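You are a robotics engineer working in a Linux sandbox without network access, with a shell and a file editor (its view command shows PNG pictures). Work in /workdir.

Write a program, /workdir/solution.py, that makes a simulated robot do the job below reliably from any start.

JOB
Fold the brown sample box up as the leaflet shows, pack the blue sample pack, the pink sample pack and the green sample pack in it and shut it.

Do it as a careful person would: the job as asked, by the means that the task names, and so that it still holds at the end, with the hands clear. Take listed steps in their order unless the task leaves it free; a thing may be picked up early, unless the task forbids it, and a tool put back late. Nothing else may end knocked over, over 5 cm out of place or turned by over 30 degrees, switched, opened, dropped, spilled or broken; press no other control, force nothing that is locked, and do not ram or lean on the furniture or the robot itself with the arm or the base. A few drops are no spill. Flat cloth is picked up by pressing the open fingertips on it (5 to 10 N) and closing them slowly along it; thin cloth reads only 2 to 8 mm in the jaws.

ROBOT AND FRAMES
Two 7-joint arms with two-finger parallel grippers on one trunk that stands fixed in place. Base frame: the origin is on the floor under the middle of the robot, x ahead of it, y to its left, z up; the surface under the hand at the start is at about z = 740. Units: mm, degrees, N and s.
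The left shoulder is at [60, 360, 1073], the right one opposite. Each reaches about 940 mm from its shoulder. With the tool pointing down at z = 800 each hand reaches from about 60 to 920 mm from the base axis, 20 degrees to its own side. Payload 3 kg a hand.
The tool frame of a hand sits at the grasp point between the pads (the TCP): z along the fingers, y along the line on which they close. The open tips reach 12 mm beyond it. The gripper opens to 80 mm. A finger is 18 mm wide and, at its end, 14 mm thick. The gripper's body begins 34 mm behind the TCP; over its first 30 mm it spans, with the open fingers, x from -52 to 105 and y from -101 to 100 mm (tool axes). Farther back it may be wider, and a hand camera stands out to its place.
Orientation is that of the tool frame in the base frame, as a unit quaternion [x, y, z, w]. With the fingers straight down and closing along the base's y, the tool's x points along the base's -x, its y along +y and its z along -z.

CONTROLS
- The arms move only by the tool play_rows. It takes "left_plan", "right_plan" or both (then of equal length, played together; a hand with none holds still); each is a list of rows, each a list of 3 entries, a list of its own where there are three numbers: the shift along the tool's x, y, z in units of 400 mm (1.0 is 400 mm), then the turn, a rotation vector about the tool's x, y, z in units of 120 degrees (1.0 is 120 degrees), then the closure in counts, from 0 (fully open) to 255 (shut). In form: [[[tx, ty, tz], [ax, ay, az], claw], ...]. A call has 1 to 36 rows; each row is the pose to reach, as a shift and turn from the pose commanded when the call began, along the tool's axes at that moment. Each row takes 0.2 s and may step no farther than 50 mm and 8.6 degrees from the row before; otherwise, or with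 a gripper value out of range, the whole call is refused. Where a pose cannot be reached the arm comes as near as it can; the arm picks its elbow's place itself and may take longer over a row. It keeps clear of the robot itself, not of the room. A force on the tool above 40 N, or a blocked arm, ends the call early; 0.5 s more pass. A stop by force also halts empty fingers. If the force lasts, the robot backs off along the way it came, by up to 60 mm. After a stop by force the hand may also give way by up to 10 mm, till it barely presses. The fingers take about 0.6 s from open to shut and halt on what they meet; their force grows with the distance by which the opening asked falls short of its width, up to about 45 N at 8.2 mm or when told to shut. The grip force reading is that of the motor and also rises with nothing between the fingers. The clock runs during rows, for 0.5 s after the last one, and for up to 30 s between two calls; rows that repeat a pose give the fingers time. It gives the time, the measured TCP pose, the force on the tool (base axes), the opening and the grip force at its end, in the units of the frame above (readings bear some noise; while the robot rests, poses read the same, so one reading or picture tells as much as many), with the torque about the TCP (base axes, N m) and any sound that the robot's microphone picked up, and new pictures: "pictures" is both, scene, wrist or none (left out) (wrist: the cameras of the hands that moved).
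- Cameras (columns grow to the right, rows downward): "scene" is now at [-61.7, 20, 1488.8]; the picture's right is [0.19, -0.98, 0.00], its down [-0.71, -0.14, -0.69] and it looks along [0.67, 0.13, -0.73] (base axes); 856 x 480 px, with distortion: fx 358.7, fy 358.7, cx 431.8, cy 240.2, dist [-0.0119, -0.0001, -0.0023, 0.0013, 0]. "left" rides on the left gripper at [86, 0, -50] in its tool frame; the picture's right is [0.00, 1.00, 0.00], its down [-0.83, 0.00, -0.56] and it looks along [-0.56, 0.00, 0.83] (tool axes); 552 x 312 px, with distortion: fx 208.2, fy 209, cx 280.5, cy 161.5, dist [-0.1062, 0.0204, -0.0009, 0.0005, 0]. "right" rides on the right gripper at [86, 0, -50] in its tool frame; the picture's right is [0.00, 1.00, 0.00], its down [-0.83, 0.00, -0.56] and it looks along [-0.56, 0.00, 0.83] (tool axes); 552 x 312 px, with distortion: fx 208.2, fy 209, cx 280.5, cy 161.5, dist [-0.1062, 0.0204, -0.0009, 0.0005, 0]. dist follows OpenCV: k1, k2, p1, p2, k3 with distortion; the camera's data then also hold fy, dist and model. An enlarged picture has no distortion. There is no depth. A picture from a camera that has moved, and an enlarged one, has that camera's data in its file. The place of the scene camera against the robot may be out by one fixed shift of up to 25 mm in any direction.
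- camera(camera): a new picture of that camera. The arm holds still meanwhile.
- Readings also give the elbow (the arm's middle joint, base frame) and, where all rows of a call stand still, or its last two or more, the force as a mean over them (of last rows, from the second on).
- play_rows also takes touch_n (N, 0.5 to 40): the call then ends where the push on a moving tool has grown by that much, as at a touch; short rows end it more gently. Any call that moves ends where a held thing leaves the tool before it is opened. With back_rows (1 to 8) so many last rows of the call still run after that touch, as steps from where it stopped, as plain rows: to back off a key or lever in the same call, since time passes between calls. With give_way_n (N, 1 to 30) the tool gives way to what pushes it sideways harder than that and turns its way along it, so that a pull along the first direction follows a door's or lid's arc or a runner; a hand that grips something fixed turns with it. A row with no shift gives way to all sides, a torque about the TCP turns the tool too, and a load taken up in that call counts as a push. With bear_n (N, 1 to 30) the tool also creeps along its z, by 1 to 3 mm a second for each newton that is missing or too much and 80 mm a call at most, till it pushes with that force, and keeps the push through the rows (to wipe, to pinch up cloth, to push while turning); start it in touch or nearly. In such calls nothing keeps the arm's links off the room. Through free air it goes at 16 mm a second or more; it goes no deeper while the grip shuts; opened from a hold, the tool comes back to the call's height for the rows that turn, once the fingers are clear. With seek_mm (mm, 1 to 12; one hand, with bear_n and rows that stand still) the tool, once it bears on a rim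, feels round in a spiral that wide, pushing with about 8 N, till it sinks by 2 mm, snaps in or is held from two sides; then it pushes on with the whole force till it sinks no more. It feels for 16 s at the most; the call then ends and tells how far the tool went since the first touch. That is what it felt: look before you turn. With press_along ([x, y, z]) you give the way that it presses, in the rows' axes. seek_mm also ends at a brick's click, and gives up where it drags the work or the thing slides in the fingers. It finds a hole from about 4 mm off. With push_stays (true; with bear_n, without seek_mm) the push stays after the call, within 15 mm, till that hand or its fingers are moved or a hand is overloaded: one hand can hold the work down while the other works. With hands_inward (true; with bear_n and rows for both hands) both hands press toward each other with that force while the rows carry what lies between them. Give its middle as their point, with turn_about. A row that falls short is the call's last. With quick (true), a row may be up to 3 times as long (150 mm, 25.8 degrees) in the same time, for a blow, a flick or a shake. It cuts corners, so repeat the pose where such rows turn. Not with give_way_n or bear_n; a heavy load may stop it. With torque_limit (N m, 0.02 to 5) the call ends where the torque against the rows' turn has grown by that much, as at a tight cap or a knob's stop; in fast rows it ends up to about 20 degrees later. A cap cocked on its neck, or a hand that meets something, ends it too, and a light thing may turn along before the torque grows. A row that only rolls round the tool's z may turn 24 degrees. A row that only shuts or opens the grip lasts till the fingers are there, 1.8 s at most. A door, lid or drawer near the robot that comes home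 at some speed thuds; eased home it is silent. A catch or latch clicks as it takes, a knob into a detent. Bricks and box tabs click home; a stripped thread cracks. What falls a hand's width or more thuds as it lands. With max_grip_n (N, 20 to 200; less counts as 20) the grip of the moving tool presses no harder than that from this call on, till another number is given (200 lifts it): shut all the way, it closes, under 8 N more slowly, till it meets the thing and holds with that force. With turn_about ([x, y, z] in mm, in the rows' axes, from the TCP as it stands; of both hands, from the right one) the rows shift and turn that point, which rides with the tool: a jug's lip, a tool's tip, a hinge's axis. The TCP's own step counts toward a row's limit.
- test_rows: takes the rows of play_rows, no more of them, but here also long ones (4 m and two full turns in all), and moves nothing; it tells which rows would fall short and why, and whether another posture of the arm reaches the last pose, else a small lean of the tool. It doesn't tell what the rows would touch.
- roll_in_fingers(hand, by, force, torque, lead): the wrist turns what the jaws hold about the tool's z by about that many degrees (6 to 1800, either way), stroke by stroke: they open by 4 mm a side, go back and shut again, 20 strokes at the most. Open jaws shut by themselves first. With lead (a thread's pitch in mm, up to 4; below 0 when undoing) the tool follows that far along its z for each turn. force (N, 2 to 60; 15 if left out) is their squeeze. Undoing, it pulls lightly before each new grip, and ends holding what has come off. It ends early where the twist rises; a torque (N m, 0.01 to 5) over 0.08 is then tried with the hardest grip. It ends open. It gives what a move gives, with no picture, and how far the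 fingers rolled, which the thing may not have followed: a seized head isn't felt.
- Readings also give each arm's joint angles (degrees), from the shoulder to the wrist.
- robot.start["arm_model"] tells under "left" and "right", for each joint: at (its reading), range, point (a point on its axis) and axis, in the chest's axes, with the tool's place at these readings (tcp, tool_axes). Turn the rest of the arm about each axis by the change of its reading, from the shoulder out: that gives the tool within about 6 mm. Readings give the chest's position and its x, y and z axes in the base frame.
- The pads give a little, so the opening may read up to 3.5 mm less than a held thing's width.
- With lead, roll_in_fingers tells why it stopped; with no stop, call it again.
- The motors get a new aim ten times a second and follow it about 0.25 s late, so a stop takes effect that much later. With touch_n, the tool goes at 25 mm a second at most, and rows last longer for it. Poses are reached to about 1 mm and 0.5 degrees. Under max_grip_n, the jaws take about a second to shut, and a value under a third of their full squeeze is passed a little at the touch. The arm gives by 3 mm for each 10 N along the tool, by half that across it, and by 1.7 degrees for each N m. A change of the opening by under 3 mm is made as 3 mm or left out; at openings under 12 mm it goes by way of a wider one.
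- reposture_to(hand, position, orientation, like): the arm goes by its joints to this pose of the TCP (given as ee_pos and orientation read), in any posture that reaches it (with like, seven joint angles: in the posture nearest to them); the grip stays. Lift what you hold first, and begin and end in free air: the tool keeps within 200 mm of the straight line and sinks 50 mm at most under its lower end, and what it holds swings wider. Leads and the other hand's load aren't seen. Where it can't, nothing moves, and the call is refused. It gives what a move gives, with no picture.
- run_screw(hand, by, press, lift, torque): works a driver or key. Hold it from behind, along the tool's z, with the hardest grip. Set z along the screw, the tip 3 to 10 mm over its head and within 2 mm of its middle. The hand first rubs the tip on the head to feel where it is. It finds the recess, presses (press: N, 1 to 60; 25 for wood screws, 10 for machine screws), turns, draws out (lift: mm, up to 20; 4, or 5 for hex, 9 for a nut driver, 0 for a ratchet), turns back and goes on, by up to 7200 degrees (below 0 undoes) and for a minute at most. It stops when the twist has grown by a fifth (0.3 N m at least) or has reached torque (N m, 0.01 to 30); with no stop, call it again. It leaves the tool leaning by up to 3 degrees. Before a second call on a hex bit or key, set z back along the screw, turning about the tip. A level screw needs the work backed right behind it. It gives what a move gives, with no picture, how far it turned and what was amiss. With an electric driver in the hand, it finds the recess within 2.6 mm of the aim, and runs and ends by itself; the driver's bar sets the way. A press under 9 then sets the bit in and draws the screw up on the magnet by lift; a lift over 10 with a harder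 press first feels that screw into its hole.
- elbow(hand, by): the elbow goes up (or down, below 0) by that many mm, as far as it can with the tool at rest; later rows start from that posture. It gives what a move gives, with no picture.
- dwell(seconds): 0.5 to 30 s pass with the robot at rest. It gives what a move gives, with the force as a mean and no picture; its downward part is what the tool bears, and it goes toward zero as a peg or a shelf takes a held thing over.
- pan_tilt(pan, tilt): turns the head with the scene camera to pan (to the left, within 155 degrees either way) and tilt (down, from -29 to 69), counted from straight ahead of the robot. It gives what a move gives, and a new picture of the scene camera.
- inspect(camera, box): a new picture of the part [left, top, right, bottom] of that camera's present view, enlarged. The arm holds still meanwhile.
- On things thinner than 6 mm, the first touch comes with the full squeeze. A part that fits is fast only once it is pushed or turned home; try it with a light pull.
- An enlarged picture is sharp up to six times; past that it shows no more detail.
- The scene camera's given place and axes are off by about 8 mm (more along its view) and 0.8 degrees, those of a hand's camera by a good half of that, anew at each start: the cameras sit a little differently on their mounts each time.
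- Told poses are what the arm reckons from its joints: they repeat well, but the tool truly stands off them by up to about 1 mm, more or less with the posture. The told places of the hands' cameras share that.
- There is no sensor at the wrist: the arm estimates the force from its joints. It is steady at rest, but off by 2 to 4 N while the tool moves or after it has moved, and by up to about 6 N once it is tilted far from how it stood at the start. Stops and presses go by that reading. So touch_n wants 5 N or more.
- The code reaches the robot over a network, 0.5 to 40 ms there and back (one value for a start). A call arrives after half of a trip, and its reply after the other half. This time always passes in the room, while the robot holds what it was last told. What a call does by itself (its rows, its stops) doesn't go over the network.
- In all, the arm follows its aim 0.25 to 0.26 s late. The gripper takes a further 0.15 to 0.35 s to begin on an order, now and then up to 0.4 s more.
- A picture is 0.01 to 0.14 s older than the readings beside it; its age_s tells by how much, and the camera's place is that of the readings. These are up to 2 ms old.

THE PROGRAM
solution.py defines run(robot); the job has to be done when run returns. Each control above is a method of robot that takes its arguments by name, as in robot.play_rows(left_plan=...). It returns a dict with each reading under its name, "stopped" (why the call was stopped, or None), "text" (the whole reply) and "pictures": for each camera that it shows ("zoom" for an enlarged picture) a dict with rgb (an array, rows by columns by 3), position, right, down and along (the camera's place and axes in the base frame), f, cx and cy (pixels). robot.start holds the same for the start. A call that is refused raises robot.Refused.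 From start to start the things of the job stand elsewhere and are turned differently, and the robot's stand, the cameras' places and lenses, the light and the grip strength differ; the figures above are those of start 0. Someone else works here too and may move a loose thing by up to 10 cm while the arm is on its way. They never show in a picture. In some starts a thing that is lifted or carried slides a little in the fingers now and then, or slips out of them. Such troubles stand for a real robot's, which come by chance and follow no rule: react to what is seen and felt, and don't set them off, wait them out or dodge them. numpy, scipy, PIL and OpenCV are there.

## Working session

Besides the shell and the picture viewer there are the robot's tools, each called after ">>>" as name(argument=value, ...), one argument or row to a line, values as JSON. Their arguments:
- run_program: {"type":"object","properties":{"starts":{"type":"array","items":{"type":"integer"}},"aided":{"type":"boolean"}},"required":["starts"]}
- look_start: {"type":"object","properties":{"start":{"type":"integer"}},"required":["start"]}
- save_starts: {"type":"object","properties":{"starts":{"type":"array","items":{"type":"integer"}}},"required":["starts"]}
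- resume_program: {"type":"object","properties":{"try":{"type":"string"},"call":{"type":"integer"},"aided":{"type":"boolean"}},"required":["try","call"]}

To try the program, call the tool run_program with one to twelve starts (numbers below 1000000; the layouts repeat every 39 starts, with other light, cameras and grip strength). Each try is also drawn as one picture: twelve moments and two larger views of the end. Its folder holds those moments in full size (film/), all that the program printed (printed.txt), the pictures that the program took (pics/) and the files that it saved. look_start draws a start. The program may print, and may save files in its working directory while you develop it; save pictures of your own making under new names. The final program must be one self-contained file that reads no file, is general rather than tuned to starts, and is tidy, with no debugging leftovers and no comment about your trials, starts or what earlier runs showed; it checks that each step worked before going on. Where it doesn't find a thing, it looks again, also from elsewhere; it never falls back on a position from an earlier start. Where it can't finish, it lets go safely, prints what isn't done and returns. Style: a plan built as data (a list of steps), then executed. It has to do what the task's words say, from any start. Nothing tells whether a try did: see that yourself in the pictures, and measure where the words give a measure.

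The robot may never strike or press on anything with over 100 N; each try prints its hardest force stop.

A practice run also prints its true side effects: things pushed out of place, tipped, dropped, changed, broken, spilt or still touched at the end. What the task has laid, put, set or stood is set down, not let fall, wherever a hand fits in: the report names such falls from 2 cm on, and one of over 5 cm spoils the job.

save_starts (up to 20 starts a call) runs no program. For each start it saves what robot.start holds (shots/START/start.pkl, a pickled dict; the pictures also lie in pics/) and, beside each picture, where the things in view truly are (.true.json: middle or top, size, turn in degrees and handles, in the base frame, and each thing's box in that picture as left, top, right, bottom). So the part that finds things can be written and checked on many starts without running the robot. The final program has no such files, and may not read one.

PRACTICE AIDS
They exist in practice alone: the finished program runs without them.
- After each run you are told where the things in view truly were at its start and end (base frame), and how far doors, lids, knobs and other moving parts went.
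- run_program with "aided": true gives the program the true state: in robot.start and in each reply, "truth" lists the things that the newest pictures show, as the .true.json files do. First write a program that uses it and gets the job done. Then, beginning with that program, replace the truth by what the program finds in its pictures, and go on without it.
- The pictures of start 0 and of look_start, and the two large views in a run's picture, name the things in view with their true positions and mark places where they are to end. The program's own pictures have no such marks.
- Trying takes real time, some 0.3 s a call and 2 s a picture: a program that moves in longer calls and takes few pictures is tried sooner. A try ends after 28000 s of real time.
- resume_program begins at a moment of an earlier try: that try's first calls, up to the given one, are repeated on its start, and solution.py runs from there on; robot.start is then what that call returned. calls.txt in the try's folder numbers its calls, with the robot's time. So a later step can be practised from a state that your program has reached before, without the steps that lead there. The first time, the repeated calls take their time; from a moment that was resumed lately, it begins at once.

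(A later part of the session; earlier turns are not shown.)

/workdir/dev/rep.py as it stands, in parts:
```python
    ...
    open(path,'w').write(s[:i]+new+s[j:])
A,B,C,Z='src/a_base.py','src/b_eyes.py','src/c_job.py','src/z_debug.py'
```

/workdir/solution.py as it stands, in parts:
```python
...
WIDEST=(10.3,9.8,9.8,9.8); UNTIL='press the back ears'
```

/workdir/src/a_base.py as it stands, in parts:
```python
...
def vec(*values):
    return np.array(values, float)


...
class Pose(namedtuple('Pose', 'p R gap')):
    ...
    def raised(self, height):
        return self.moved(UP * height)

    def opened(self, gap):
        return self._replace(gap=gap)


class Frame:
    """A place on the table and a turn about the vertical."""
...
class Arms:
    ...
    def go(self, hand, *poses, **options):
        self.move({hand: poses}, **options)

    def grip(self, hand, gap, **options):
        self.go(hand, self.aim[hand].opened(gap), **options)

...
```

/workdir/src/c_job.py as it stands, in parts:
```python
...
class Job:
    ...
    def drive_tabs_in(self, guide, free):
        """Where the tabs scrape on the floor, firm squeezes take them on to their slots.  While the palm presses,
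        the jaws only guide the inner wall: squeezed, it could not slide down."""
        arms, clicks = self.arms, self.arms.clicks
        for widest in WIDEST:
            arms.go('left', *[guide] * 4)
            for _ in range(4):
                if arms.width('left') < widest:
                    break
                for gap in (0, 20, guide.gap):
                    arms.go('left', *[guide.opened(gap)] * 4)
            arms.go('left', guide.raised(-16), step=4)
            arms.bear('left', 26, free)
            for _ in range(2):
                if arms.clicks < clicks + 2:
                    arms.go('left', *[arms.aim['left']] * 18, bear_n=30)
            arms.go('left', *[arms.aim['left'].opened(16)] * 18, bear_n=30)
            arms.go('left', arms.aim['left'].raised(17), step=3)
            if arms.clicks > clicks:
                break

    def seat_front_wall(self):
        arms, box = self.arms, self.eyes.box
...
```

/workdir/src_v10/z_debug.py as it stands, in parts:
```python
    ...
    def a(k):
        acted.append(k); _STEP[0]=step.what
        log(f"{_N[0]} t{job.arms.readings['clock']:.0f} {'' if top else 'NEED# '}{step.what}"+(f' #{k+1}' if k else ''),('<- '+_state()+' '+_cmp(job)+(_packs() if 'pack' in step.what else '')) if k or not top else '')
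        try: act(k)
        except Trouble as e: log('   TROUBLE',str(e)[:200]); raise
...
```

```bash
cd /workdir && cut -c1-200 runs/123_start4055/log.txt; echo; awk '/roll the inner wall over/{p=1} /press the back/{p=0} p' runs/109_start2047/log.txt | cut -c1-170; ls runs/122_start4055 | head -60 | tr '\n' ' '
```

```text
edge 486 left 400 station 570 -40 box(564,-40,180) NBE79 FBE78  b(-57,-279,9,-90) p(-278,-227,9,71) g(18,-278,9,-90) err(-1.6,0.0,0.0) 
4 t368 roll the inner wall over 
      5 L[-44.4 -226.5 87.7] f[1.2 0.4 0.8] w44.2 g0 R[93.4 52.8 76.4] f[0.3 1.0 0.1] w30.0 g0 box(564,-40,180) NS78 NFE78 FFE78 NBE79 FBE78 FW22
      7 L[-45.3 -226.5 37.4] f[-0.1 -1.7 0.3] w44.2 g0 R[93.6 53.1 36.1] f[-1.8 0.5 0.0] w30.0 g0 box(564,-40,180) NS78 NFE78 FFE78 NBE79 FBE78 FW22
      8 R[93.5 53.1 36.4] f[-1.3 0.2 0.7] w2.7 g25 box(562,-40,180) NS87 NFE78 FFE78 NBE79 FBE78 FW22
      9 R[93.7 53.1 35.9] f[-0.0 1.4 6.8] w2.7 g25 box(562,-40,180,t1) NS88 NFE78 FFE78 NBE79 FBE78 FW20
      10 L[-45.9 -64.7 55.8] f[0.4 0.2 6.0] w44.7 g2 box(565,-44,178) NS87 FS87 NFE96 FFE100 NBE79 FBE78 FW91 WT77 IW14
      11 L[-44.9 -73.6 36.6] f[2.0 3.2 8.2] w15.9 g10 box(564,-42,179) NS88 FS88 NFE90 FFE90 NBE79 FBE78 FW89 WT81 IW86
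      12 L[-44.8 -74.4 36.4] f[2.4 4.5 9.4] w14.0 g15 box(564,-42,179) NS88 FS88 NFE90 FFE90 NBE79 FBE78 FW89 WT76 IW92
      13 L[-44.8 -74.6 36.4] f[2.6 4.3 9.6] w12.7 g25 box(564,-42,179) NS88 FS88 NFE91 FFE91 NBE79 FBE78 FW90 WT73 IW98
      14 L[-44.0 -74.0 38.3] f[1.7 1.2 1.8] w21.2 g1 box(563,-41,179) NS88 FS88 NFE89 FFE89 NBE79 FBE78 FW88 WT66 IW91
      15 L[-45.2 -76.5 37.9] f[0.7 -1.5 2.0] w11.1 g7 box(563,-42,179) NS88 FS88 NFE90 FFE90 NBE79 FBE78 FW90 WT67 IW107
      16 L[-45.6 -76.4 37.6] f[1.1 -2.7 3.4] w9.1 g25 box(563,-42,179) NS88 FS88 NFE90 FFE90 NBE79 FBE78 FW90 WT68 IW112
      17 L[-45.1 -76.0 37.9] f[1.2 1.5 2.1] w20.5 g1 box(563,-41,179) NS88 FS88 NFE89 FFE90 NBE79 FBE78 FW89 WT64 IW97
      18 L[-46.0 -77.6 38.7] f[-0.4 -1.4 2.2] w10.0 g6 box(563,-41,179,t1) NS88 FS88 NFE90 FFE90 NBE79 FBE78 FW90 WT66 IW111
      19 L[-45.6 -78.9 18.8] f[-0.9 -5.1 8.8] w9.4 g4 box(562,-40,180) NS88 FS88 NFE90 FFE90 NBE79 FBE78 FW90 WT70 IW110
      20 L[-45.9 -78.7 18.1] f[2.3 -6.7 19.8] w9.8 g5 box(562,-40,180) NS88 FS88 NFE90 FFE90 NBE79 FBE78 FW90 WT73 IW107
      21 L[-46.0 -78.6 17.7] f[4.2 -6.1 24.1] w9.9 g6 box(562,-40,180) NS89 FS89 NFE90 FFE90 NBE79 FBE78 FW90 WT76 IW103
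      22 L[-46.2 -78.4 17.2] f[5.2 -6.6 26.3] w10.1 g6 box(562,-40,180) NS89 FS89 NFE90 FFE90 NBE79 FBE78 FW90 WT78 IW101
   ! 23 heard: click, click
      23 L[-46.4 -78.1 17.0] f[7.3 -8.4 31.4] w10.1 g6 box(562,-40,179) NS89 FS89 NFE90 FFE90 NBE79 FBE78 FW90 WT80 IW99
      24 L[-46.5 -76.9 16.1] f[3.6 -3.7 29.0] w16.1 g0 box(562,-41,179) NS89 FS89 NFE90 FFE90 NBE79 FBE78 FW90 WT88 IW91
      25 L[-44.4 -77.9 19.4] f[0.4 -1.4 1.2] w16.1 g0 box(562,-40,180,t1) NS89 FS89 NFE90 FFE90 NBE79 FBE78 FW90 WT88 IW91
      26 L[-45.2 -78.0 20.1] f[0.6 -0.8 1.2] w40.0 g0 box(562,-40,180,t1) NS89 FS89 NFE90 FFE90 NBE79 FBE78 FW89 WT88 IW91
      27 L[-45.2 -78.5 84.9] f[-0.3 -1.2 -0.7] w40.0 g0 box(562,-40,180,t2) NS89 FS89 NFE90 FFE90 NBE79 FBE78 FW89 WT88 IW91
      28 R[94.0 53.3 35.5] f[-0.9 0.9 -0.1] w29.6 g0 box(562,-40,180) NS89 FS89 NFE90 FFE90 NBE79 FBE78 FW89 WT88 IW91
      29 R[93.1 93.5 103.6] f[-0.9 0.2 -0.5] w29.6 g0 box(562,-40,180) NS89 FS89 NFE90 FFE90 NBE79 FBE78 FW89 WT88 IW91
      30 L[92.7 -540.1 186.2] f[1.5 1.7 -0.1] w40.0 g0 R[92.2 459.8 190.2] f[-0.5 0.2 -0.9] w29.6 g0 box(562,-40,180) NS89 FS89 NFE90 FFE90 NBE79 FBE78 FW89 WT88 IW91
    ok box(562,-40,180) NS89 FS89 NFE90 FFE90 NBE79 FBE78 FW89 WT88 IW91  err(-1.8,0.0,0.0) WT+11
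end 33

147 t273 roll the inner wall over 
      148 L[-44.7 -227.1 85.8] f[0.6 0.0 -0.1] w43.8 g0 R[93.5 53.0 77.3] f[1.4 0.0 1.0] w30.0 g0 box(573,-42,180) NS78 FS79 NFE79 FFE80 NBE79 FBE80 FW21
      150 L[-45.2 -227.1 35.0] f[0.3 -0.3 0.4] w43.8 g0 R[93.9 52.8 36.4] f[2.4 0.7 2.2] w30.0 g0 box(573,-42,180) NS78 FS79 NFE79 FFE80 NBE79 FBE80 FW21
      151 R[93.8 52.8 36.6] f[2.0 0.5 2.7] w2.7 g24 box(575,-42,179) NS87 FS79 NFE79 FFE80 NBE79 FBE80 FW21
      152 R[93.8 52.8 36.6] f[3.6 1.8 10.3] w2.7 g24 box(575,-42,179) NS87 FS79 NFE79 FFE80 NBE79 FBE80 FW21
      153 L[-46.3 -64.4 56.2] f[0.3 0.1 6.3] w44.1 g0 box(578,-46,177) NS87 FS87 NFE98 FFE100 NBE79 FBE80 FW91 WT76 IW15
      154 L[-44.6 -73.4 35.7] f[3.8 1.9 4.8] w15.5 g10 box(577,-44,179) NS88 FS88 NFE90 FFE90 NBE79 FBE80 FW89 WT79 IW88
      155 L[-44.4 -74.3 36.0] f[3.7 3.1 6.8] w13.7 g14 box(577,-44,179) NS88 FS88 NFE90 FFE90 NBE79 FBE80 FW89 WT74 IW96
      156 L[-44.5 -75.0 36.1] f[4.1 0.5 7.5] w11.1 g24 box(577,-44,179) NS88 FS88 NFE90 FFE90 NBE79 FBE80 FW90 WT70 IW105
      157 L[-43.6 -74.3 37.6] f[2.4 2.1 1.7] w20.5 g1 box(576,-42,179) NS88 FS88 NFE89 FFE90 NBE79 FBE80 FW88 WT64 IW96
      158 L[-44.9 -76.4 37.0] f[1.1 -2.0 3.0] w10.7 g6 box(576,-43,179) NS88 FS88 NFE90 FFE90 NBE79 FBE80 FW90 WT67 IW109
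      159 L[-45.1 -76.4 36.9] f[1.1 -2.4 3.1] w9.1 g24 box(576,-43,179) NS88 FS88 NFE90 FFE90 NBE79 FBE80 FW90 WT68 IW112
      160 L[-44.5 -74.8 36.7] f[1.3 1.4 2.2] w20.5 g1 box(576,-42,179) NS88 FS88 NFE89 FFE90 NBE79 FBE80 FW89 WT64 IW98
      161 L[-45.3 -76.4 36.6] f[-0.7 -3.7 0.5] w9.6 g5 box(576,-43,179) NS88 FS88 NFE90 FFE90 NBE79 FBE80 FW90 WT66 IW113
      162 L[-46.1 -78.2 18.9] f[0.6 -2.6 8.4] w9.4 g4 box(575,-42,179) NS88 FS88 NFE90 FFE90 NBE79 FBE80 FW90 WT68 IW111
      163 L[-46.3 -78.0 18.4] f[4.9 -4.9 19.7] w9.8 g5 box(575,-42,179) NS88 FS88 NFE90 FFE90 NBE79 FBE80 FW90 WT71 IW108
      164 L[-46.2 -77.8 18.0] f[6.3 -5.7 23.6] w10.1 g6 box(575,-42,179) NS88 FS89 NFE90 FFE90 NBE79 FBE80 FW90 WT75 IW104
      165 L[-46.3 -77.6 17.7] f[7.7 -6.3 26.1] w10.3 g7 box(575,-42,179) NS89 FS89 NFE90 FFE90 NBE79 FBE80 FW90 WT78 IW101
   ! 166 heard: click, click
      166 L[-46.5 -77.4 17.6] f[9.0 -5.9 30.9] w10.1 g7 box(575,-42,179) NS89 FS89 NFE90 FFE90 NBE79 FBE80 FW90 WT80 IW99
      167 L[-46.8 -76.1 16.8] f[6.8 -4.8 29.0] w16.2 g0 box(575,-42,179) NS89 FS89 NFE90 FFE90 NBE79 FBE80 FW91 WT88 IW91
      168 L[-45.2 -78.3 19.3] f[0.5 -1.4 -0.3] w16.2 g0 box(575,-42,179,t1) NS89 FS89 NFE90 FFE90 NBE79 FBE80 FW90 WT88 IW91
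      169 L[-45.1 -78.3 19.2] f[0.1 -1.1 0.0] w40.2 g0 box(575,-42,179,t1) NS89 FS89 NFE90 FFE90 NBE79 FBE80 FW89 WT88 IW91
      170 L[-45.0 -78.1 84.0] f[-0.4 -0.8 -0.8] w40.2 g0 box(575,-42,179,t1) NS89 FS89 NFE90 FFE90 NBE79 FBE80 FW89 WT88 IW91
      171 R[93.7 52.6 36.2] f[1.5 0.9 0.9] w29.6 g0 box(575,-41,180) NS89 FS89 NFE90 FFE90 NBE79 FBE80 FW89 WT88 IW91
      172 R[93.4 92.9 103.3] f[1.1 0.2 0.8] w29.6 g0 box(575,-41,180) NS89 FS89 NFE90 FFE90 NBE79 FBE80 FW89 WT88 IW91
      173 L[109.2 -541.0 185.6] f[1.0 -0.4 -0.2] w40.2 g0 R[101.5 458.5 190.2] f[-0.2 -0.2 1.9] w29.6 g0 box(575,-41,180) NS89 FS89 NFE90 FFE90 NBE79 FBE80 FW89 WT88 IW91
    ok box(575,-41,180) NS89 FS89 NFE90 FFE90 NBE79 FBE80 FW89 WT88 IW91  err(1.9,-0.5,-0.5) WT+7
calls.txt film film.png log.txt p0003.pkl p0004.pkl p0007.pkl p0010.pkl p0013.pkl p0017.pkl p0020.pkl p0022.pkl p0023.pkl p0024.pkl p0025.pkl p0027.pkl p0029.pkl p0034.pkl p0042.pkl p0043.pkl p0045.pkl p0047.pkl p0052.pkl p0060.pkl p0061.pkl p0063.pkl p0078.pkl p0079.pkl p0081.pkl p0096.pkl p0097.pkl p0099.pkl p0106.pkl p0107.pkl p0109.pkl p0124.pkl p0125.pkl p0127.pkl p0139.pkl p0140.pkl p0142.pkl p0153.pkl p0154.pkl p0156.pkl p0176.pkl p0177.pkl p0179.pkl p0200.pkl p0201.pkl p0203.pkl p0213.pkl p0214.pkl p0216.pkl p0242.pkl p0243.pkl p0245.pkl p0271.pkl p0272.pkl p0274.pkl p0276.pkl 
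```

```bash
cd /workdir && python3 - <<'E'
def sub(f,a,b):
    s=open(f).read(); assert s.count(a)==1,(f,a,s.count(a)); open(f,'w').write(s.replace(a,b))
C='src/c_job.py'
sub(C,"        for widest in WIDEST:\n","        for widest, palm_clear in ROUNDS:\n")
sub(C,"guide.raised(-16), step=4)","guide.raised(-palm_clear), step=4)")
sub(C,'''            if arms.clicks > clicks:
                break
''','''            if arms.clicks > clicks:
                break
            guide = arms.aim['left'].raised(4).opened(guide.gap)      # low down, a squeeze has more leverage
''')
E
cat > /tmp/x.py <<'E'
VERBOSE=('',); ROUNDS=((9.8,6),(9.8,6))
def run(robot):
    job=Job(robot); _J[0]=job; job.eyes.box=Frame(562.4,-40,180.1); a=job.arms
    a.aim['left']=a.aim['left'].opened(16); a.aim['right']=a.aim['right'].opened(0)
    job.drive_tabs_in(a.aim['left'].raised(4).opened(8.5), vec(0,0,1))
    a.grip('left',40); a.go('left',a.aim['left'].raised(65),step=15); a.grip('right',30)
E
./mk b_eyes "$(cat /tmp/x.py)"
```

```text
(no output)
```

>>> resume_program(
  try="122_start4055",
  call=235,
  aided=true,
)

```text
start 4055: the program ran to its end; ended at 490 s after 40 calls; force stops 0; side effects: none; picture: runs/124_start4055/film.png
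truly, at the start (base frame, mm): brown sample box middle [649.0, -147.0, 741.0], turned 142.0 degrees; blue sample pack middle [650.0, 159.0, 749.0], turned -18.0 degrees; brown sample box inside top [648.0, -148.0, 743.0], turned 142.0 degrees; pink sample pack middle [842.0, 187.0, 749.0], turned -109.0 degrees; green sample pack middle [541.0, 123.0, 749.0], turned -85.0 degrees; brown sample box back wall middle [583.0, -230.0, 741.0], turned to -0.0 degrees (shut 90.0, open 0.0); brown sample box lid middle [521.0, -309.0, 741.0], turned to -0.0 degrees (shut 90.0, open 0.0); brown sample box right back ear middle [493.0, -158.0, 741.0], turned to 0.0 degrees (shut 90.0, open 0.0); brown sample box right lid wing middle [436.0, -246.0, 741.0], turned to 0.0 degrees (shut 90.0, open 0.0); brown sample box left back ear middle [674.0, -301.0, 741.0], turned to 0.0 degrees (shut 90.0, open 0.0); brown sample box right side middle [558.0, -75.0, 741.0], turned to 0.0 degrees (shut 90.0, open 0.0); brown sample box left lid wing middle [602.0, -377.0, 741.0], turned to 0.0 degrees (shut 90.0, open 0.0); brown sample box lid flap middle [462.0, -384.0, 741.0], turned to 0.0 degrees (shut 90.0, open 0.0); brown sample box left side middle [740.0, -218.0, 741.0], turned to 0.0 degrees (shut 90.0, open 0.0); brown sample box front wall middle [714.0, -64.0, 741.0], turned to -0.0 degrees (shut 90.0, open 0.0); brown sample box right front ear middle [624.0, 9.0, 741.0], turned to -0.0 degrees (shut 90.0, open 0.0)
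truly, at the end (base frame, mm): brown sample box middle [562.0, -40.0, 742.0], turned -180.0 degrees; blue sample pack middle [621.0, 239.0, 749.0], turned -90.0 degrees; brown sample box inside top [562.0, -41.0, 743.0], turned -180.0 degrees; pink sample pack middle [842.0, 187.0, 749.0], turned -109.0 degrees; green sample pack middle [546.0, 238.0, 749.0], turned -90.0 degrees; brown sample box right back ear middle [496.0, -123.0, 766.0], turned to 79.0 degrees (shut 90.0, open 0.0); brown sample box right side middle [470.0, -40.0, 766.0], turned to 89.1 degrees (shut 90.0, open 0.0); brown sample box wall top middle [562.0, 39.0, 790.0], turned to 87.6 degrees (shut 90.0, open 0.0); brown sample box left front ear middle [624.0, 39.0, 766.0], turned to 89.6 degrees (shut 90.0, open 0.0); brown sample box inner wall middle [562.0, 35.0, 766.0], turned to 91.5 degrees (shut 90.0, open 0.0); brown sample box front wall middle [562.0, 42.0, 766.0], turned to 89.4 degrees (shut 90.0, open 0.0); brown sample box left side middle [654.0, -40.0, 766.0], turned to 89.1 degrees (shut 90.0, open 0.0); brown sample box back wall middle [562.0, -146.0, 742.0], turned to -0.0 degrees (shut 90.0, open 0.0); brown sample box right front ear middle [499.0, 39.0, 766.0], turned to 89.6 degrees (shut 90.0, open 0.0); brown sample box right lid wing middle [456.0, -249.0, 741.0], turned to -0.0 degrees (shut 90.0, open 0.0); brown sample box lid middle [562.0, -246.0, 741.0], turned to 0.0 degrees (shut 90.0, open 0.0)
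truly, parts that move: brown sample box back wall turns from 90 (shut) to 0 (open) degrees: -0 at the start, -0 to 0.1 on the way, -0 at the end; brown sample box lid turns from 90 (shut) to 0 (open) degrees: -0 at the start, -0.1 to -0 on the way, 0 at the end; brown sample box right back ear turns from 90 (shut) to 0 (open) degrees: 0 at the start, 0 to 79.2 on the way, 79 at the end; brown sample box right lid wing turns from 90 (shut) to 0 (open) degrees: 0 at the start, 0 to 0 on the way, -0 at the end; brown sample box left back ear turns from 90 (shut) to 0 (open) degrees: 0 at the start, 0 to 78.1 on the way, 77.7 at the end; brown sample box right side turns from 90 (shut) to 0 (open) degrees: 0 at the start, 0 to 90.3 on the way, 89.1 at the end; brown sample box left lid wing turns from 90 (shut) to 0 (open) degrees: 0 at the start, 0 to 0.3 on the way, 0.3 at the end; brown sample box lid flap turns from 90 (shut) to 0 (open) degrees: 0 at the start, 0 to 0.2 on the way, 0.2 at the end
```

>>> resume_program(
  try="121_start4055",
  call=190,
  aided=true,
)

```text
start 4055: the program ran to its end; ended at 392 s after 21 calls; force stops 0; side effects: none; picture: runs/125_start4055/film.png
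truly, at the start (base frame, mm): brown sample box middle [649.0, -147.0, 741.0], turned 142.0 degrees; blue sample pack middle [650.0, 159.0, 749.0], turned -18.0 degrees; brown sample box inside top [648.0, -148.0, 743.0], turned 142.0 degrees; pink sample pack middle [842.0, 187.0, 749.0], turned -109.0 degrees; green sample pack middle [541.0, 123.0, 749.0], turned -85.0 degrees; brown sample box back wall middle [583.0, -230.0, 741.0], turned to -0.0 degrees (shut 90.0, open 0.0); brown sample box lid middle [521.0, -309.0, 741.0], turned to -0.0 degrees (shut 90.0, open 0.0); brown sample box right back ear middle [493.0, -158.0, 741.0], turned to 0.0 degrees (shut 90.0, open 0.0); brown sample box right lid wing middle [436.0, -246.0, 741.0], turned to 0.0 degrees (shut 90.0, open 0.0); brown sample box left back ear middle [674.0, -301.0, 741.0], turned to 0.0 degrees (shut 90.0, open 0.0); brown sample box right side middle [558.0, -75.0, 741.0], turned to 0.0 degrees (shut 90.0, open 0.0); brown sample box left lid wing middle [602.0, -377.0, 741.0], turned to 0.0 degrees (shut 90.0, open 0.0); brown sample box lid flap middle [462.0, -384.0, 741.0], turned to 0.0 degrees (shut 90.0, open 0.0); brown sample box left side middle [740.0, -218.0, 741.0], turned to 0.0 degrees (shut 90.0, open 0.0); brown sample box front wall middle [714.0, -64.0, 741.0], turned to -0.0 degrees (shut 90.0, open 0.0); brown sample box right front ear middle [624.0, 9.0, 741.0], turned to -0.0 degrees (shut 90.0, open 0.0)
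truly, at the end (base frame, mm): brown sample box middle [568.0, -40.0, 741.0], turned 180.0 degrees; blue sample pack middle [622.0, 238.0, 749.0], turned -90.0 degrees; brown sample box inside top [568.0, -42.0, 743.0], turned 180.0 degrees; pink sample pack middle [842.0, 187.0, 749.0], turned -109.0 degrees; green sample pack middle [547.0, 237.0, 749.0], turned -90.0 degrees; brown sample box right back ear middle [502.0, -123.0, 766.0], turned to 78.5 degrees (shut 90.0, open 0.0); brown sample box right side middle [476.0, -40.0, 766.0], turned to 89.1 degrees (shut 90.0, open 0.0); brown sample box wall top middle [568.0, 38.0, 790.0], turned to 87.2 degrees (shut 90.0, open 0.0); brown sample box left front ear middle [631.0, 38.0, 766.0], turned to 89.6 degrees (shut 90.0, open 0.0); brown sample box inner wall middle [568.0, 35.0, 766.0], turned to 91.9 degrees (shut 90.0, open 0.0); brown sample box front wall middle [568.0, 42.0, 766.0], turned to 89.4 degrees (shut 90.0, open 0.0); brown sample box left side middle [660.0, -41.0, 766.0], turned to 89.1 degrees (shut 90.0, open 0.0); brown sample box back wall middle [567.0, -146.0, 741.0], turned to 0.0 degrees (shut 90.0, open 0.0); brown sample box right front ear middle [506.0, 39.0, 766.0], turned to 89.6 degrees (shut 90.0, open 0.0); brown sample box right lid wing middle [461.0, -249.0, 741.0], turned to -0.0 degrees (shut 90.0, open 0.0); brown sample box left back ear middle [633.0, -124.0, 766.0], turned to 77.8 degrees (shut 90.0, open 0.0)
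truly, parts that move: brown sample box back wall turns from 90 (shut) to 0 (open) degrees: -0 at the start, -0.5 to 0.1 on the way, 0 at the end; brown sample box lid turns from 90 (shut) to 0 (open) degrees: -0 at the start, -0.1 to 0.2 on the way, -0.1 at the end; brown sample box right back ear turns from 90 (shut) to 0 (open) degrees: 0 at the start, -6 to 136.3 on the way, 78.5 at the end; brown sample box right lid wing turns from 90 (shut) to 0 (open) degrees: 0 at the start, 0 to 0 on the way, -0 at the end; brown sample box left back ear turns from 90 (shut) to 0 (open) degrees: 0 at the start, -6.4 to 135.6 on the way, 77.8 at the end; brown sample box right side turns from 90 (shut) to 0 (open) degrees: 0 at the start, 0 to 137.4 on the way, 89.1 at the end; brown sample box left lid wing turns from 90 (shut) to 0 (open) degrees: 0 at the start, 0 to 0.2 on the way, 0.1 at the end; brown sample box lid flap turns from 90 (shut) to 0 (open) degrees: 0 at the start, 0 to 0.1 on the way, 0.1 at the end
```

```bash
cd /workdir && cut -c1-200 runs/124_start4055/log.txt; echo; cut -c1-200 runs/125_start4055/log.txt
```

```text
      1 L[-45.4 -78.4 25.6] f[-1.4 -2.7 -1.2] w10.3 g4 box(563,-40,179,t3) NS90 FS88 NFE90 FFE90 NBE79 FBE78 FW90 WT69 IW109
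      2 L[-45.2 -78.5 25.9] f[-1.2 -2.6 -0.2] w9.0 g25 box(563,-40,179,t3) NS90 FS88 NFE90 FFE90 NBE79 FBE78 FW90 WT70 IW110
      3 L[-44.9 -77.9 26.1] f[0.7 2.1 -0.1] w20.4 g1 box(563,-39,180,t3) NS90 FS88 NFE90 FFE90 NBE79 FBE78 FW89 WT68 IW101
      4 L[-45.5 -79.5 26.3] f[-0.4 -2.0 -0.1] w10.4 g4 box(563,-39,180,t3) NS90 FS88 NFE90 FFE90 NBE79 FBE78 FW90 WT69 IW109
      5 L[-45.5 -79.2 26.3] f[0.4 -3.0 0.8] w9.0 g25 box(563,-40,180,t3) NS90 FS88 NFE90 FFE90 NBE79 FBE78 FW90 WT70 IW110
      6 L[-44.6 -77.9 26.0] f[2.1 0.5 -0.2] w20.4 g1 box(562,-39,180,t2) NS90 FS88 NFE90 FFE90 NBE79 FBE78 FW89 WT68 IW101
      7 L[-45.3 -79.4 26.2] f[-0.0 -2.8 0.1] w10.1 g4 box(562,-40,180,t3) NS90 FS88 NFE90 FFE90 NBE79 FBE78 FW90 WT70 IW109
      8 L[-45.7 -79.3 26.2] f[0.4 -2.9 0.4] w9.1 g22 box(562,-40,180,t3) NS90 FS88 NFE90 FFE90 NBE79 FBE78 FW90 WT70 IW110
      9 L[-44.8 -77.8 25.7] f[2.7 1.5 0.0] w20.5 g1 box(562,-39,180,t2) NS89 FS88 NFE90 FFE90 NBE79 FBE78 FW89 WT68 IW100
      10 L[-45.6 -79.2 26.2] f[-0.4 -1.7 0.6] w10.4 g3 box(562,-39,180,t2) NS89 FS88 NFE90 FFE90 NBE79 FBE78 FW90 WT70 IW109
      11 L[-45.5 -79.3 26.1] f[-1.2 -1.6 1.1] w9.0 g25 box(562,-40,180,t2) NS89 FS88 NFE90 FFE90 NBE79 FBE78 FW90 WT71 IW109
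      12 L[-44.6 -77.8 26.4] f[1.5 0.6 0.9] w20.5 g1 box(562,-39,180,t2) NS90 FS88 NFE90 FFE90 NBE79 FBE78 FW89 WT66 IW102
      13 L[-45.3 -79.7 25.8] f[-0.6 -2.8 1.1] w10.4 g3 box(562,-39,180,t3) NS90 FS88 NFE90 FFE90 NBE79 FBE78 FW90 WT69 IW109
      14 L[-46.0 -79.7 21.1] f[-2.3 -1.2 4.8] w10.4 g4 box(562,-39,180) NS88 FS88 NFE90 FFE90 NBE79 FBE78 FW90 WT69 IW109
      15 L[-45.6 -79.6 18.5] f[-0.1 -3.0 11.0] w10.5 g4 box(562,-39,180) NS88 FS88 NFE90 FFE90 NBE79 FBE78 FW90 WT69 IW109
      16 L[-45.8 -79.4 18.3] f[5.2 -7.3 24.3] w10.7 g4 box(562,-39,180) NS88 FS88 NFE90 FFE90 NBE79 FBE78 FW90 WT70 IW109
      17 L[-45.9 -79.4 18.3] f[6.4 -7.9 26.4] w10.7 g5 box(562,-39,180) NS88 FS88 NFE90 FFE90 NBE79 FBE78 FW90 WT70 IW109
      18 L[-46.3 -78.8 18.3] f[6.6 -7.1 28.5] w10.7 g5 box(562,-40,180) NS88 FS88 NFE90 FFE90 NBE79 FBE78 FW90 WT70 IW108
      19 L[-46.5 -78.6 18.3] f[4.2 -6.6 29.7] w10.7 g5 box(562,-40,180) NS88 FS88 NFE90 FFE90 NBE79 FBE78 FW90 WT70 IW108
      20 L[-46.7 -77.4 18.2] f[4.4 -5.2 31.4] w15.7 g0 box(562,-40,180) NS88 FS88 NFE90 FFE91 NBE79 FBE78 FW90 WT69 IW109
      21 L[-44.3 -77.4 21.3] f[0.8 1.7 0.0] w16.1 g1 box(562,-39,180,t1) NS88 FS88 NFE90 FFE90 NBE79 FBE78 FW89 WT68 IW103
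      22 L[-45.3 -78.9 24.9] f[-0.0 -2.3 -1.6] w10.3 g5 box(563,-40,180,t3) NS90 FS88 NFE90 FFE90 NBE79 FBE78 FW90 WT69 IW109
      23 L[-45.3 -78.5 25.0] f[-0.4 -3.2 -0.1] w9.1 g25 box(562,-40,180,t3) NS90 FS88 NFE90 FFE90 NBE79 FBE78 FW90 WT71 IW109
      24 L[-44.4 -78.3 25.5] f[1.2 1.3 -0.2] w20.4 g0 box(562,-39,180,t3) NS90 FS88 NFE90 FFE90 NBE79 FBE78 FW89 WT68 IW101
      25 L[-46.0 -79.3 25.6] f[-0.5 -2.8 0.5] w10.5 g4 box(562,-39,180,t3) NS90 FS88 NFE90 FFE90 NBE79 FBE78 FW90 WT69 IW109
      26 L[-45.5 -79.3 25.9] f[-1.9 -3.0 0.3] w9.0 g25 box(562,-40,180,t3) NS90 FS88 NFE90 FFE90 NBE79 FBE78 FW90 WT70 IW110
      27 L[-44.7 -78.2 25.7] f[1.8 0.6 -0.1] w20.4 g1 box(562,-39,180,t2) NS90 FS88 NFE90 FFE90 NBE79 FBE78 FW89 WT68 IW100
      28 L[-45.7 -79.7 25.4] f[-1.5 -3.8 0.8] w9.2 g14 box(562,-40,180,t2) NS90 FS88 NFE90 FFE90 NBE79 FBE78 FW90 WT70 IW110
      29 L[-46.4 -79.6 21.4] f[-1.5 -5.5 5.1] w9.2 g14 box(562,-40,180,t1) NS88 FS88 NFE90 FFE90 NBE79 FBE78 FW90 WT70 IW110
      30 L[-46.4 -79.5 20.2] f[2.7 -6.7 16.7] w9.2 g14 box(562,-40,180) NS88 FS88 NFE90 FFE90 NBE79 FBE78 FW90 WT70 IW110
      31 L[-47.0 -79.4 18.2] f[1.6 -6.8 20.3] w9.2 g14 box(562,-40,180) NS88 FS88 NFE90 FFE90 NBE79 FBE78 FW90 WT72 IW108
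      32 L[-47.0 -79.3 17.9] f[3.4 -8.2 24.9] w9.2 g14 box(562,-40,180) NS88 FS88 NFE90 FFE90 NBE79 FBE78 FW90 WT72 IW108
      33 L[-47.1 -79.3 17.8] f[4.3 -8.7 26.9] w9.2 g14 box(562,-40,180) NS88 FS88 NFE90 FFE90 NBE79 FBE78 FW90 WT73 IW107
      34 L[-47.1 -78.6 17.4] f[5.5 -8.7 29.2] w9.2 g14 box(562,-40,180) NS89 FS89 NFE90 FFE90 NBE79 FBE78 FW90 WT77 IW103
      35 L[-47.3 -78.4 17.2] f[5.8 -8.7 29.6] w9.4 g14 box(562,-40,180) NS89 FS89 NFE90 FFE90 NBE79 FBE78 FW90 WT79 IW101
   ! 36 heard: click, click
      36 L[-47.5 -77.0 16.0] f[3.4 -6.0 30.4] w16.2 g0 box(562,-41,180) NS89 FS89 NFE90 FFE90 NBE79 FBE78 FW91 WT88 IW91
      37 L[-44.6 -77.8 19.2] f[-0.1 -2.3 0.7] w16.2 g0 box(562,-40,180,t1) NS89 FS89 NFE90 FFE90 NBE79 FBE78 FW90 WT88 IW91
      38 L[-44.4 -77.9 19.7] f[-0.1 -1.9 0.2] w40.3 g0 box(562,-40,180,t1) NS89 FS89 NFE90 FFE90 NBE79 FBE78 FW90 WT88 IW91
      39 L[-44.6 -78.3 84.8] f[1.7 -0.8 -0.7] w40.3 g0 box(562,-40,180,t2) NS89 FS89 NFE90 FFE90 NBE79 FBE78 FW89 WT88 IW92
      40 R[93.8 53.3 35.3] f[-0.7 0.5 0.1] w29.6 g0 box(562,-40,180) NS89 FS89 NFE90 FFE90 NBE79 FBE78 FW89 WT88 IW92

      1 L[-51.3 -78.8 25.3] f[-1.1 -2.1 -2.0] w9.5 g3 box(568,-40,180,t3) NS90 FS88 NFE90 FFE90 NBE78 FBE78 FW90 WT66 IW113
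      2 L[-52.1 -78.6 20.3] f[-1.6 -2.6 3.0] w9.5 g3 box(569,-40,180) NS88 FS88 NFE90 FFE90 NBE78 FBE78 FW90 WT66 IW113
      3 L[-52.4 -78.5 18.8] f[1.2 -5.2 13.1] w10.0 g4 box(569,-40,179) NS88 FS88 NFE90 FFE90 NBE78 FBE78 FW90 WT66 IW112
      4 L[-52.5 -78.1 18.5] f[5.4 -7.7 22.2] w10.3 g5 box(568,-40,179) NS88 FS88 NFE90 FFE90 NBE78 FBE78 FW90 WT69 IW110
      5 L[-52.6 -78.0 18.4] f[6.5 -6.8 26.1] w10.4 g6 box(568,-40,179) NS88 FS88 NFE90 FFE90 NBE78 FBE78 FW90 WT69 IW110
      6 L[-52.6 -77.5 18.3] f[5.0 -6.9 29.8] w10.4 g5 box(569,-41,179) NS88 FS88 NFE90 FFE90 NBE78 FBE78 FW90 WT69 IW109
      7 L[-52.8 -77.3 18.3] f[5.0 -6.9 29.9] w10.4 g5 box(569,-41,179) NS88 FS88 NFE90 FFE90 NBE78 FBE78 FW90 WT69 IW109
      8 L[-53.1 -76.4 17.9] f[6.0 -5.6 29.4] w16.4 g0 box(569,-41,179) NS88 FS88 NFE90 FFE90 NBE78 FBE78 FW90 WT69 IW109
      9 L[-50.4 -76.6 21.2] f[1.2 2.4 -0.7] w16.6 g1 box(568,-39,180,t1) NS88 FS88 NFE90 FFE90 NBE78 FBE78 FW89 WT66 IW105
      10 L[-51.9 -78.5 24.9] f[-1.9 -2.2 -0.3] w9.2 g12 box(569,-40,179,t3) NS89 FS88 NFE90 FFE90 NBE78 FBE78 FW90 WT66 IW114
      11 L[-52.6 -78.6 20.1] f[-2.0 -2.2 5.5] w9.2 g12 box(569,-40,180,t1) NS88 FS88 NFE90 FFE90 NBE78 FBE78 FW90 WT66 IW114
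      12 L[-52.8 -78.5 19.1] f[3.8 -6.2 16.3] w9.2 g12 box(569,-40,179) NS88 FS88 NFE90 FFE90 NBE78 FBE78 FW90 WT66 IW114
      13 L[-53.0 -78.5 18.6] f[3.9 -7.2 22.1] w9.2 g12 box(569,-40,179) NS88 FS88 NFE90 FFE90 NBE78 FBE78 FW90 WT66 IW114
      14 L[-52.9 -78.4 18.6] f[5.3 -8.3 26.3] w9.2 g12 box(569,-40,179) NS88 FS88 NFE90 FFE90 NBE78 FBE78 FW90 WT67 IW113
      15 L[-53.1 -78.1 18.2] f[6.8 -9.9 30.8] w9.2 g11 box(569,-41,179) NS88 FS88 NFE90 FFE90 NBE78 FBE78 FW90 WT71 IW109
      16 L[-53.1 -77.8 17.7] f[6.5 -10.0 30.6] w9.2 g12 box(569,-41,179) NS88 FS88 NFE90 FFE90 NBE78 FBE78 FW90 WT72 IW108
   ! 17 heard: click, click
      17 L[-53.4 -76.0 16.1] f[5.2 -7.0 30.1] w16.2 g0 box(568,-41,179) NS89 FS89 NFE90 FFE90 NBE78 FBE78 FW91 WT87 IW92
      18 L[-50.8 -77.0 19.4] f[0.6 -1.7 0.4] w16.2 g0 box(568,-41,179,t1) NS89 FS89 NFE90 FFE90 NBE78 FBE78 FW90 WT87 IW92
      19 L[-50.9 -77.1 19.2] f[-0.8 -1.7 1.2] w40.2 g0 box(568,-41,179,t1) NS89 FS89 NFE90 FFE90 NBE78 FBE78 FW90 WT87 IW92
      20 L[-51.0 -77.1 83.3] f[-1.2 -0.7 -0.7] w40.2 g0 box(568,-40,179,t2) NS89 FS89 NFE90 FFE90 NBE78 FBE78 FW89 WT87 IW92
      21 R[88.1 53.0 35.7] f[0.6 0.7 -0.6] w29.6 g0 box(568,-40,180) NS89 FS89 NFE90 FFE90 NBE78 FBE78 FW89 WT87 IW92
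```

```bash
cd /workdir && python3 - <<'E'
def sub(f,a,b):
    s=open(f).read(); assert s.count(a)==1,(f,a,s.count(a)); open(f,'w').write(s.replace(a,b))
C='src/c_job.py'
sub(C,'''        for widest, palm_clear in ROUNDS:
            arms.go('left', *[guide] * 4)
''','''        for squeeze, widest, palm_clear in ROUNDS:
            arms.go('left', *[guide.opened(squeeze)] * 4)
''')
sub(C,"for gap in (0, 20, guide.gap):","for gap in (0, 20, squeeze):")
sub(C,"guide.raised(-palm_clear), step=4)","arms.aim['left'].raised(-palm_clear), step=4)")
sub(C,"raised(4).opened(guide.gap)  ","raised(4)  ")
E
sed -i 's/ROUNDS=.*/ROUNDS=((0,9.7,6),)/' /tmp/x.py; ./mk b_eyes "$(cat /tmp/x.py)"
```

```text
(no output)
```

>>> resume_program(
  try="122_start4055",
  call=235,
  aided=true,
)

```text
start 4055: the program crashed; ended at 430 s after 8 calls; force stops 1, the hardest at 40 N; side effects: sample box front is still touched; sample box inner is still touched; sample box right side is still touched; sample box roll is still touched; picture: runs/126_start4055/film.png
truly, at the start (base frame, mm): brown sample box middle [649.0, -147.0, 741.0], turned 142.0 degrees; blue sample pack middle [650.0, 159.0, 749.0], turned -18.0 degrees; brown sample box inside top [648.0, -148.0, 743.0], turned 142.0 degrees; pink sample pack middle [842.0, 187.0, 749.0], turned -109.0 degrees; green sample pack middle [541.0, 123.0, 749.0], turned -85.0 degrees; brown sample box back wall middle [583.0, -230.0, 741.0], turned to -0.0 degrees (shut 90.0, open 0.0); brown sample box lid middle [521.0, -309.0, 741.0], turned to -0.0 degrees (shut 90.0, open 0.0); brown sample box right back ear middle [493.0, -158.0, 741.0], turned to 0.0 degrees (shut 90.0, open 0.0); brown sample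 box right lid wing middle [436.0, -246.0, 741.0], turned to 0.0 degrees (shut 90.0, open 0.0); brown sample box left back ear middle [674.0, -301.0, 741.0], turned to 0.0 degrees (shut 90.0, open 0.0); brown sample box right side middle [558.0, -75.0, 741.0], turned to 0.0 degrees (shut 90.0, open 0.0); brown sample box left lid wing middle [602.0, -377.0, 741.0], turned to 0.0 degrees (shut 90.0, open 0.0); brown sample box lid flap middle [462.0, -384.0, 741.0], turned to 0.0 degrees (shut 90.0, open 0.0); brown sample box left side middle [740.0, -218.0, 741.0], turned to 0.0 degrees (shut 90.0, open 0.0); brown sample box front wall middle [714.0, -64.0, 741.0], turned to -0.0 degrees (shut 90.0, open 0.0); brown sample box right front ear middle [624.0, 9.0, 741.0], turned to -0.0 degrees (shut 90.0, open 0.0)
truly, at the end (base frame, mm): brown sample box middle [563.0, -40.0, 742.0], turned 180.0 degrees; blue sample pack middle [621.0, 239.0, 749.0], turned -90.0 degrees; brown sample box inside top [563.0, -42.0, 743.0], turned 180.0 degrees; green sample pack middle [546.0, 238.0, 749.0], turned -90.0 degrees; brown sample box right back ear middle [497.0, -123.0, 766.0], turned to 79.1 degrees (shut 90.0, open 0.0); brown sample box front wall middle [563.0, 42.0, 766.0], turned to 89.4 degrees (shut 90.0, open 0.0); brown sample box inner wall middle [563.0, 33.0, 768.0], turned to 104.4 degrees (shut 90.0, open 0.0); brown sample box right side middle [470.0, -40.0, 766.0], turned to 88.1 degrees (shut 90.0, open 0.0); brown sample box wall top middle [563.0, 39.0, 791.0], turned to 69.4 degrees (shut 90.0, open 0.0); brown sample box left side middle [655.0, -40.0, 766.0], turned to 88.2 degrees (shut 90.0, open 0.0); brown sample box right front ear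 middle [500.0, 39.0, 766.0], turned to 89.6 degrees (shut 90.0, open 0.0); brown sample box back wall middle [562.0, -146.0, 742.0], turned to 0.0 degrees (shut 90.0, open 0.0); brown sample box right lid wing middle [457.0, -249.0, 742.0], turned to -0.0 degrees (shut 90.0, open 0.0); brown sample box left back ear middle [628.0, -124.0, 766.0], turned to 77.8 degrees (shut 90.0, open 0.0); brown sample box lid middle [562.0, -246.0, 742.0], turned to -0.0 degrees (shut 90.0, open 0.0); leaflet middle [984.0, -171.0, 873.0], turned -87.0 degrees
truly, parts that move: brown sample box back wall turns from 90 (shut) to 0 (open) degrees: -0 at the start, -0 to 0.1 on the way, 0 at the end; brown sample box lid turns from 90 (shut) to 0 (open) degrees: -0 at the start, -0.1 to -0 on the way, -0 at the end; brown sample box right back ear turns from 90 (shut) to 0 (open) degrees: 0 at the start, 0 to 79.1 on the way, 79.1 at the end; brown sample box right lid wing turns from 90 (shut) to 0 (open) degrees: 0 at the start, 0 to 0 on the way, -0 at the end; brown sample box left back ear turns from 90 (shut) to 0 (open) degrees: 0 at the start, 0 to 77.8 on the way, 77.8 at the end; brown sample box right side turns from 90 (shut) to 0 (open) degrees: 0 at the start, 0 to 89.7 on the way, 88.1 at the end; brown sample box left lid wing turns from 90 (shut) to 0 (open) degrees: 0 at the start, 0 to 0 on the way, 0 at the end; brown sample box lid flap turns from 90 (shut) to 0 (open) degrees: 0 at the start, 0 to 0 on the way, 0 at the end
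Traceback (most recent call last):
  File "solution.py", line 1881, in run
    job.drive_tabs_in(a.aim['left'].raised(4).opened(8.5), vec(0,0,1))
    ~~~~~~~~~~~~~~~~~^^^^^^^^^^^^^^^^^^^^^^^^^^^^^^^^^^^^^^^^^^^^^^^^^
  File "solution.py", line 1347, in drive_tabs_in
    arms.go('left', *[arms.aim['left'].opened(16)] * 18, bear_n=30)
    ~~~~~~~^^^^^^^^^^^^^^^^^^^^^^^^^^^^^^^^^^^^^^^^^^^^^^^^^^^^^^^^
  File "solution.py", line 235, in go
    self.move({hand: poses}, **options)
    ~~~~~~~~~^^^^^^^^^^^^^^^^^^^^^^^^^^
  File "solution.py", line 1874, in _dmv3
    _mv3(s,paths,step,**o)
    ~~~~^^^^^^^^^^^^^^^^^^
  File "solution.py", line 1866, in _dmv2
    _mv2(s,paths,step,**o)
    ~~~~^^^^^^^^^^^^^^^^^^
  File "solution.py", line 1861, in _dmv
    else: _mv(s,paths,step,**o)
          ~~~^^^^^^^^^^^^^^^^^^
  File "solution.py", line 224, in move
    raise Trouble(why)
<run_path>.Trouble: stopped in row 2 (left hand): the force on the tool passed its limit at 40 N (the readings are from after the stop); the commanded pose is now the measured one
```

>>> resume_program(
  try="121_start4055",
  call=190,
  aided=true,
)

```text
start 4055: the program ran to its end; ended at 373 s after 12 calls; force stops 0; side effects: none; picture: runs/127_start4055/film.png
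truly, at the start (base frame, mm): brown sample box middle [649.0, -147.0, 741.0], turned 142.0 degrees; blue sample pack middle [650.0, 159.0, 749.0], turned -18.0 degrees; brown sample box inside top [648.0, -148.0, 743.0], turned 142.0 degrees; pink sample pack middle [842.0, 187.0, 749.0], turned -109.0 degrees; green sample pack middle [541.0, 123.0, 749.0], turned -85.0 degrees; brown sample box back wall middle [583.0, -230.0, 741.0], turned to -0.0 degrees (shut 90.0, open 0.0); brown sample box lid middle [521.0, -309.0, 741.0], turned to -0.0 degrees (shut 90.0, open 0.0); brown sample box right back ear middle [493.0, -158.0, 741.0], turned to 0.0 degrees (shut 90.0, open 0.0); brown sample box right lid wing middle [436.0, -246.0, 741.0], turned to 0.0 degrees (shut 90.0, open 0.0); brown sample box left back ear middle [674.0, -301.0, 741.0], turned to 0.0 degrees (shut 90.0, open 0.0); brown sample box right side middle [558.0, -75.0, 741.0], turned to 0.0 degrees (shut 90.0, open 0.0); brown sample box left lid wing middle [602.0, -377.0, 741.0], turned to 0.0 degrees (shut 90.0, open 0.0); brown sample box lid flap middle [462.0, -384.0, 741.0], turned to 0.0 degrees (shut 90.0, open 0.0); brown sample box left side middle [740.0, -218.0, 741.0], turned to 0.0 degrees (shut 90.0, open 0.0); brown sample box front wall middle [714.0, -64.0, 741.0], turned to -0.0 degrees (shut 90.0, open 0.0); brown sample box right front ear middle [624.0, 9.0, 741.0], turned to -0.0 degrees (shut 90.0, open 0.0)
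truly, at the end (base frame, mm): brown sample box middle [569.0, -40.0, 741.0], turned 180.0 degrees; blue sample pack middle [622.0, 238.0, 749.0], turned -90.0 degrees; brown sample box inside top [568.0, -41.0, 743.0], turned 180.0 degrees; green sample pack middle [547.0, 237.0, 749.0], turned -90.0 degrees; brown sample box right back ear middle [499.0, -123.0, 770.0], turned to 78.5 degrees (shut 90.0, open 0.0); brown sample box right side middle [473.0, -39.0, 765.0], turned to 80.2 degrees (shut 90.0, open 0.0); brown sample box inner wall middle [569.0, 50.0, 794.0], turned to 67.8 degrees (shut 90.0, open 0.0); brown sample box left front ear middle [636.0, 44.0, 770.0], turned to 79.6 degrees (shut 90.0, open 0.0); brown sample box wall top middle [569.0, 72.0, 783.0], turned to 40.0 degrees (shut 90.0, open 0.0); brown sample box front wall middle [569.0, 57.0, 760.0], turned to 51.4 degrees (shut 90.0, open 0.0); brown sample box left side middle [664.0, -40.0, 765.0], turned to 80.2 degrees (shut 90.0, open 0.0); brown sample box back wall middle [568.0, -145.0, 742.0], turned to 0.0 degrees (shut 90.0, open 0.0); brown sample box right front ear middle [502.0, 44.0, 770.0], turned to 79.6 degrees (shut 90.0, open 0.0); brown sample box right lid wing middle [462.0, -248.0, 742.0], turned to -0.0 degrees (shut 90.0, open 0.0); brown sample box left back ear middle [638.0, -124.0, 770.0], turned to 77.8 degrees (shut 90.0, open 0.0); brown sample box lid middle [567.0, -246.0, 742.0], turned to -0.0 degrees (shut 90.0, open 0.0)
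truly, parts that move: brown sample box back wall turns from 90 (shut) to 0 (open) degrees: -0 at the start, -0 to 0.1 on the way, 0 at the end; brown sample box lid turns from 90 (shut) to 0 (open) degrees: -0 at the start, -0.1 to -0 on the way, -0 at the end; brown sample box right back ear turns from 90 (shut) to 0 (open) degrees: 0 at the start, 0 to 78.5 on the way, 78.5 at the end; brown sample box right lid wing turns from 90 (shut) to 0 (open) degrees: 0 at the start, 0 to 0 on the way, -0 at the end; brown sample box left back ear turns from 90 (shut) to 0 (open) degrees: 0 at the start, 0 to 77.8 on the way, 77.8 at the end; brown sample box right side turns from 90 (shut) to 0 (open) degrees: 0 at the start, 0 to 89.1 on the way, 80.2 at the end; brown sample box left lid wing turns from 90 (shut) to 0 (open) degrees: 0 at the start, 0 to 0 on the way, 0 at the end; brown sample box lid flap turns from 90 (shut) to 0 (open) degrees: 0 at the start, 0 to 0 on the way, 0 at the end
```

```bash
cd /workdir && cut -c1-200 runs/126_start4055/log.txt; echo; cut -c1-200 runs/127_start4055/log.txt
```

```text
      1 L[-45.3 -78.8 25.1] f[-0.4 -2.2 -1.8] w9.0 g25 box(563,-40,180,t3) NS90 FS88 NFE90 NBE79 FBE78 FW90 WT69 IW111
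      2 L[-45.9 -78.8 22.3] f[-2.6 -3.0 6.0] w9.1 g25 box(563,-40,180,t1) NS89 FS88 NFE90 NBE79 FBE78 FW90 WT69 IW111
      3 L[-46.5 -78.8 19.2] f[0.4 -4.1 11.1] w9.0 g25 box(563,-40,180) NS88 FS88 NFE90 NBE79 FBE78 FW90 WT69 IW111
      4 L[-46.5 -78.7 19.1] f[5.8 -5.6 24.7] w9.0 g25 box(563,-40,179) NS88 FS88 NFE90 NBE79 FBE78 FW90 WT69 IW111
      5 L[-46.5 -78.7 19.0] f[4.0 -5.2 26.3] w9.0 g26 box(563,-40,179) NS88 FS88 NFE90 NBE79 FBE78 FW90 WT69 IW111
      6 L[-46.7 -78.5 18.7] f[6.0 -6.5 30.6] w9.1 g25 box(563,-40,179) NS88 FS88 NFE90 NBE79 FBE78 FW90 WT71 IW109
      7 L[-46.8 -78.3 18.5] f[5.9 -6.8 30.6] w9.1 g25 box(563,-41,179) NS88 FS88 NFE90 NBE79 FBE78 FW90 WT72 IW108
   ! 8 stopped in row 2 (left hand): the force on the tool passed its limit a : 4, the hardest at 40 N
      8 L[-46.4 -77.1 18.3] f[0.6 0.3 2.2] w14.6 g1 box(563,-40,180) NS88 FS88 NFE90 NBE79 FBE78 FW89 WT69 IW104

      1 L[-51.4 -78.9 24.7] f[-1.3 -2.1 -3.0] w9.0 g25 box(569,-40,180,t2) NS89 FS88 NFE90 NBE78 FBE78 FW90 WT67 IW113
      2 L[-52.5 -78.6 21.5] f[-2.5 -2.2 4.7] w9.0 g25 box(569,-40,180,t1) NS88 FS88 NFE90 NBE78 FBE78 FW90 WT67 IW113
      3 L[-52.9 -78.8 19.4] f[-0.1 -3.6 13.1] w9.0 g25 box(569,-40,179) NS88 FS88 NFE90 NBE78 FBE78 FW90 WT67 IW113
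      4 L[-52.9 -78.7 19.3] f[4.8 -7.0 24.2] w9.0 g25 box(569,-40,179) NS88 FS88 NFE90 NBE78 FBE78 FW90 WT67 IW113
      5 L[-52.9 -78.6 19.3] f[3.3 -6.8 25.6] w9.0 g25 box(569,-40,179) NS88 FS88 NFE90 NBE78 FBE78 FW90 WT67 IW113
      6 L[-53.1 -78.3 19.1] f[5.4 -7.6 29.6] w9.0 g25 box(569,-41,179) NS88 FS88 NFE90 NBE78 FBE78 FW90 WT67 IW113
      7 L[-53.1 -77.9 18.5] f[5.4 -7.5 29.8] w9.0 g25 box(569,-41,179) NS88 FS88 NFE90 NBE78 FBE78 FW90 WT67 IW113
      8 L[-53.4 -76.9 18.0] f[6.3 -5.8 29.7] w16.0 g0 box(569,-41,179) NS88 FS88 NFE90 NBE78 FBE78 FW91 WT69 IW106
      9 L[-51.0 -77.0 21.0] f[1.2 1.7 0.2] w16.2 g1 box(568,-39,180,t1) NS88 FS88 NFE90 NBE78 FBE78 FW89 WT65 IW106
      10 L[-51.1 -77.5 21.2] f[-0.2 1.6 1.2] w40.6 g0 box(568,-39,180) NS87 FS87 NFE89 NBE78 FBE78 FW88 WT59 IW98
      11 L[-51.2 -77.4 85.0] f[1.6 -1.4 -0.5] w40.3 g0 box(568,-39,180,t2) NS89 FS80 NFE86 NBE78 FBE78 FW52 WT40 IW68
      12 R[87.8 52.2 35.1] f[-1.0 1.9 -1.5] w29.6 g0 box(569,-40,180) NS80 FS80 NFE80 NBE78 FBE78 FW51 WT40 IW68
```

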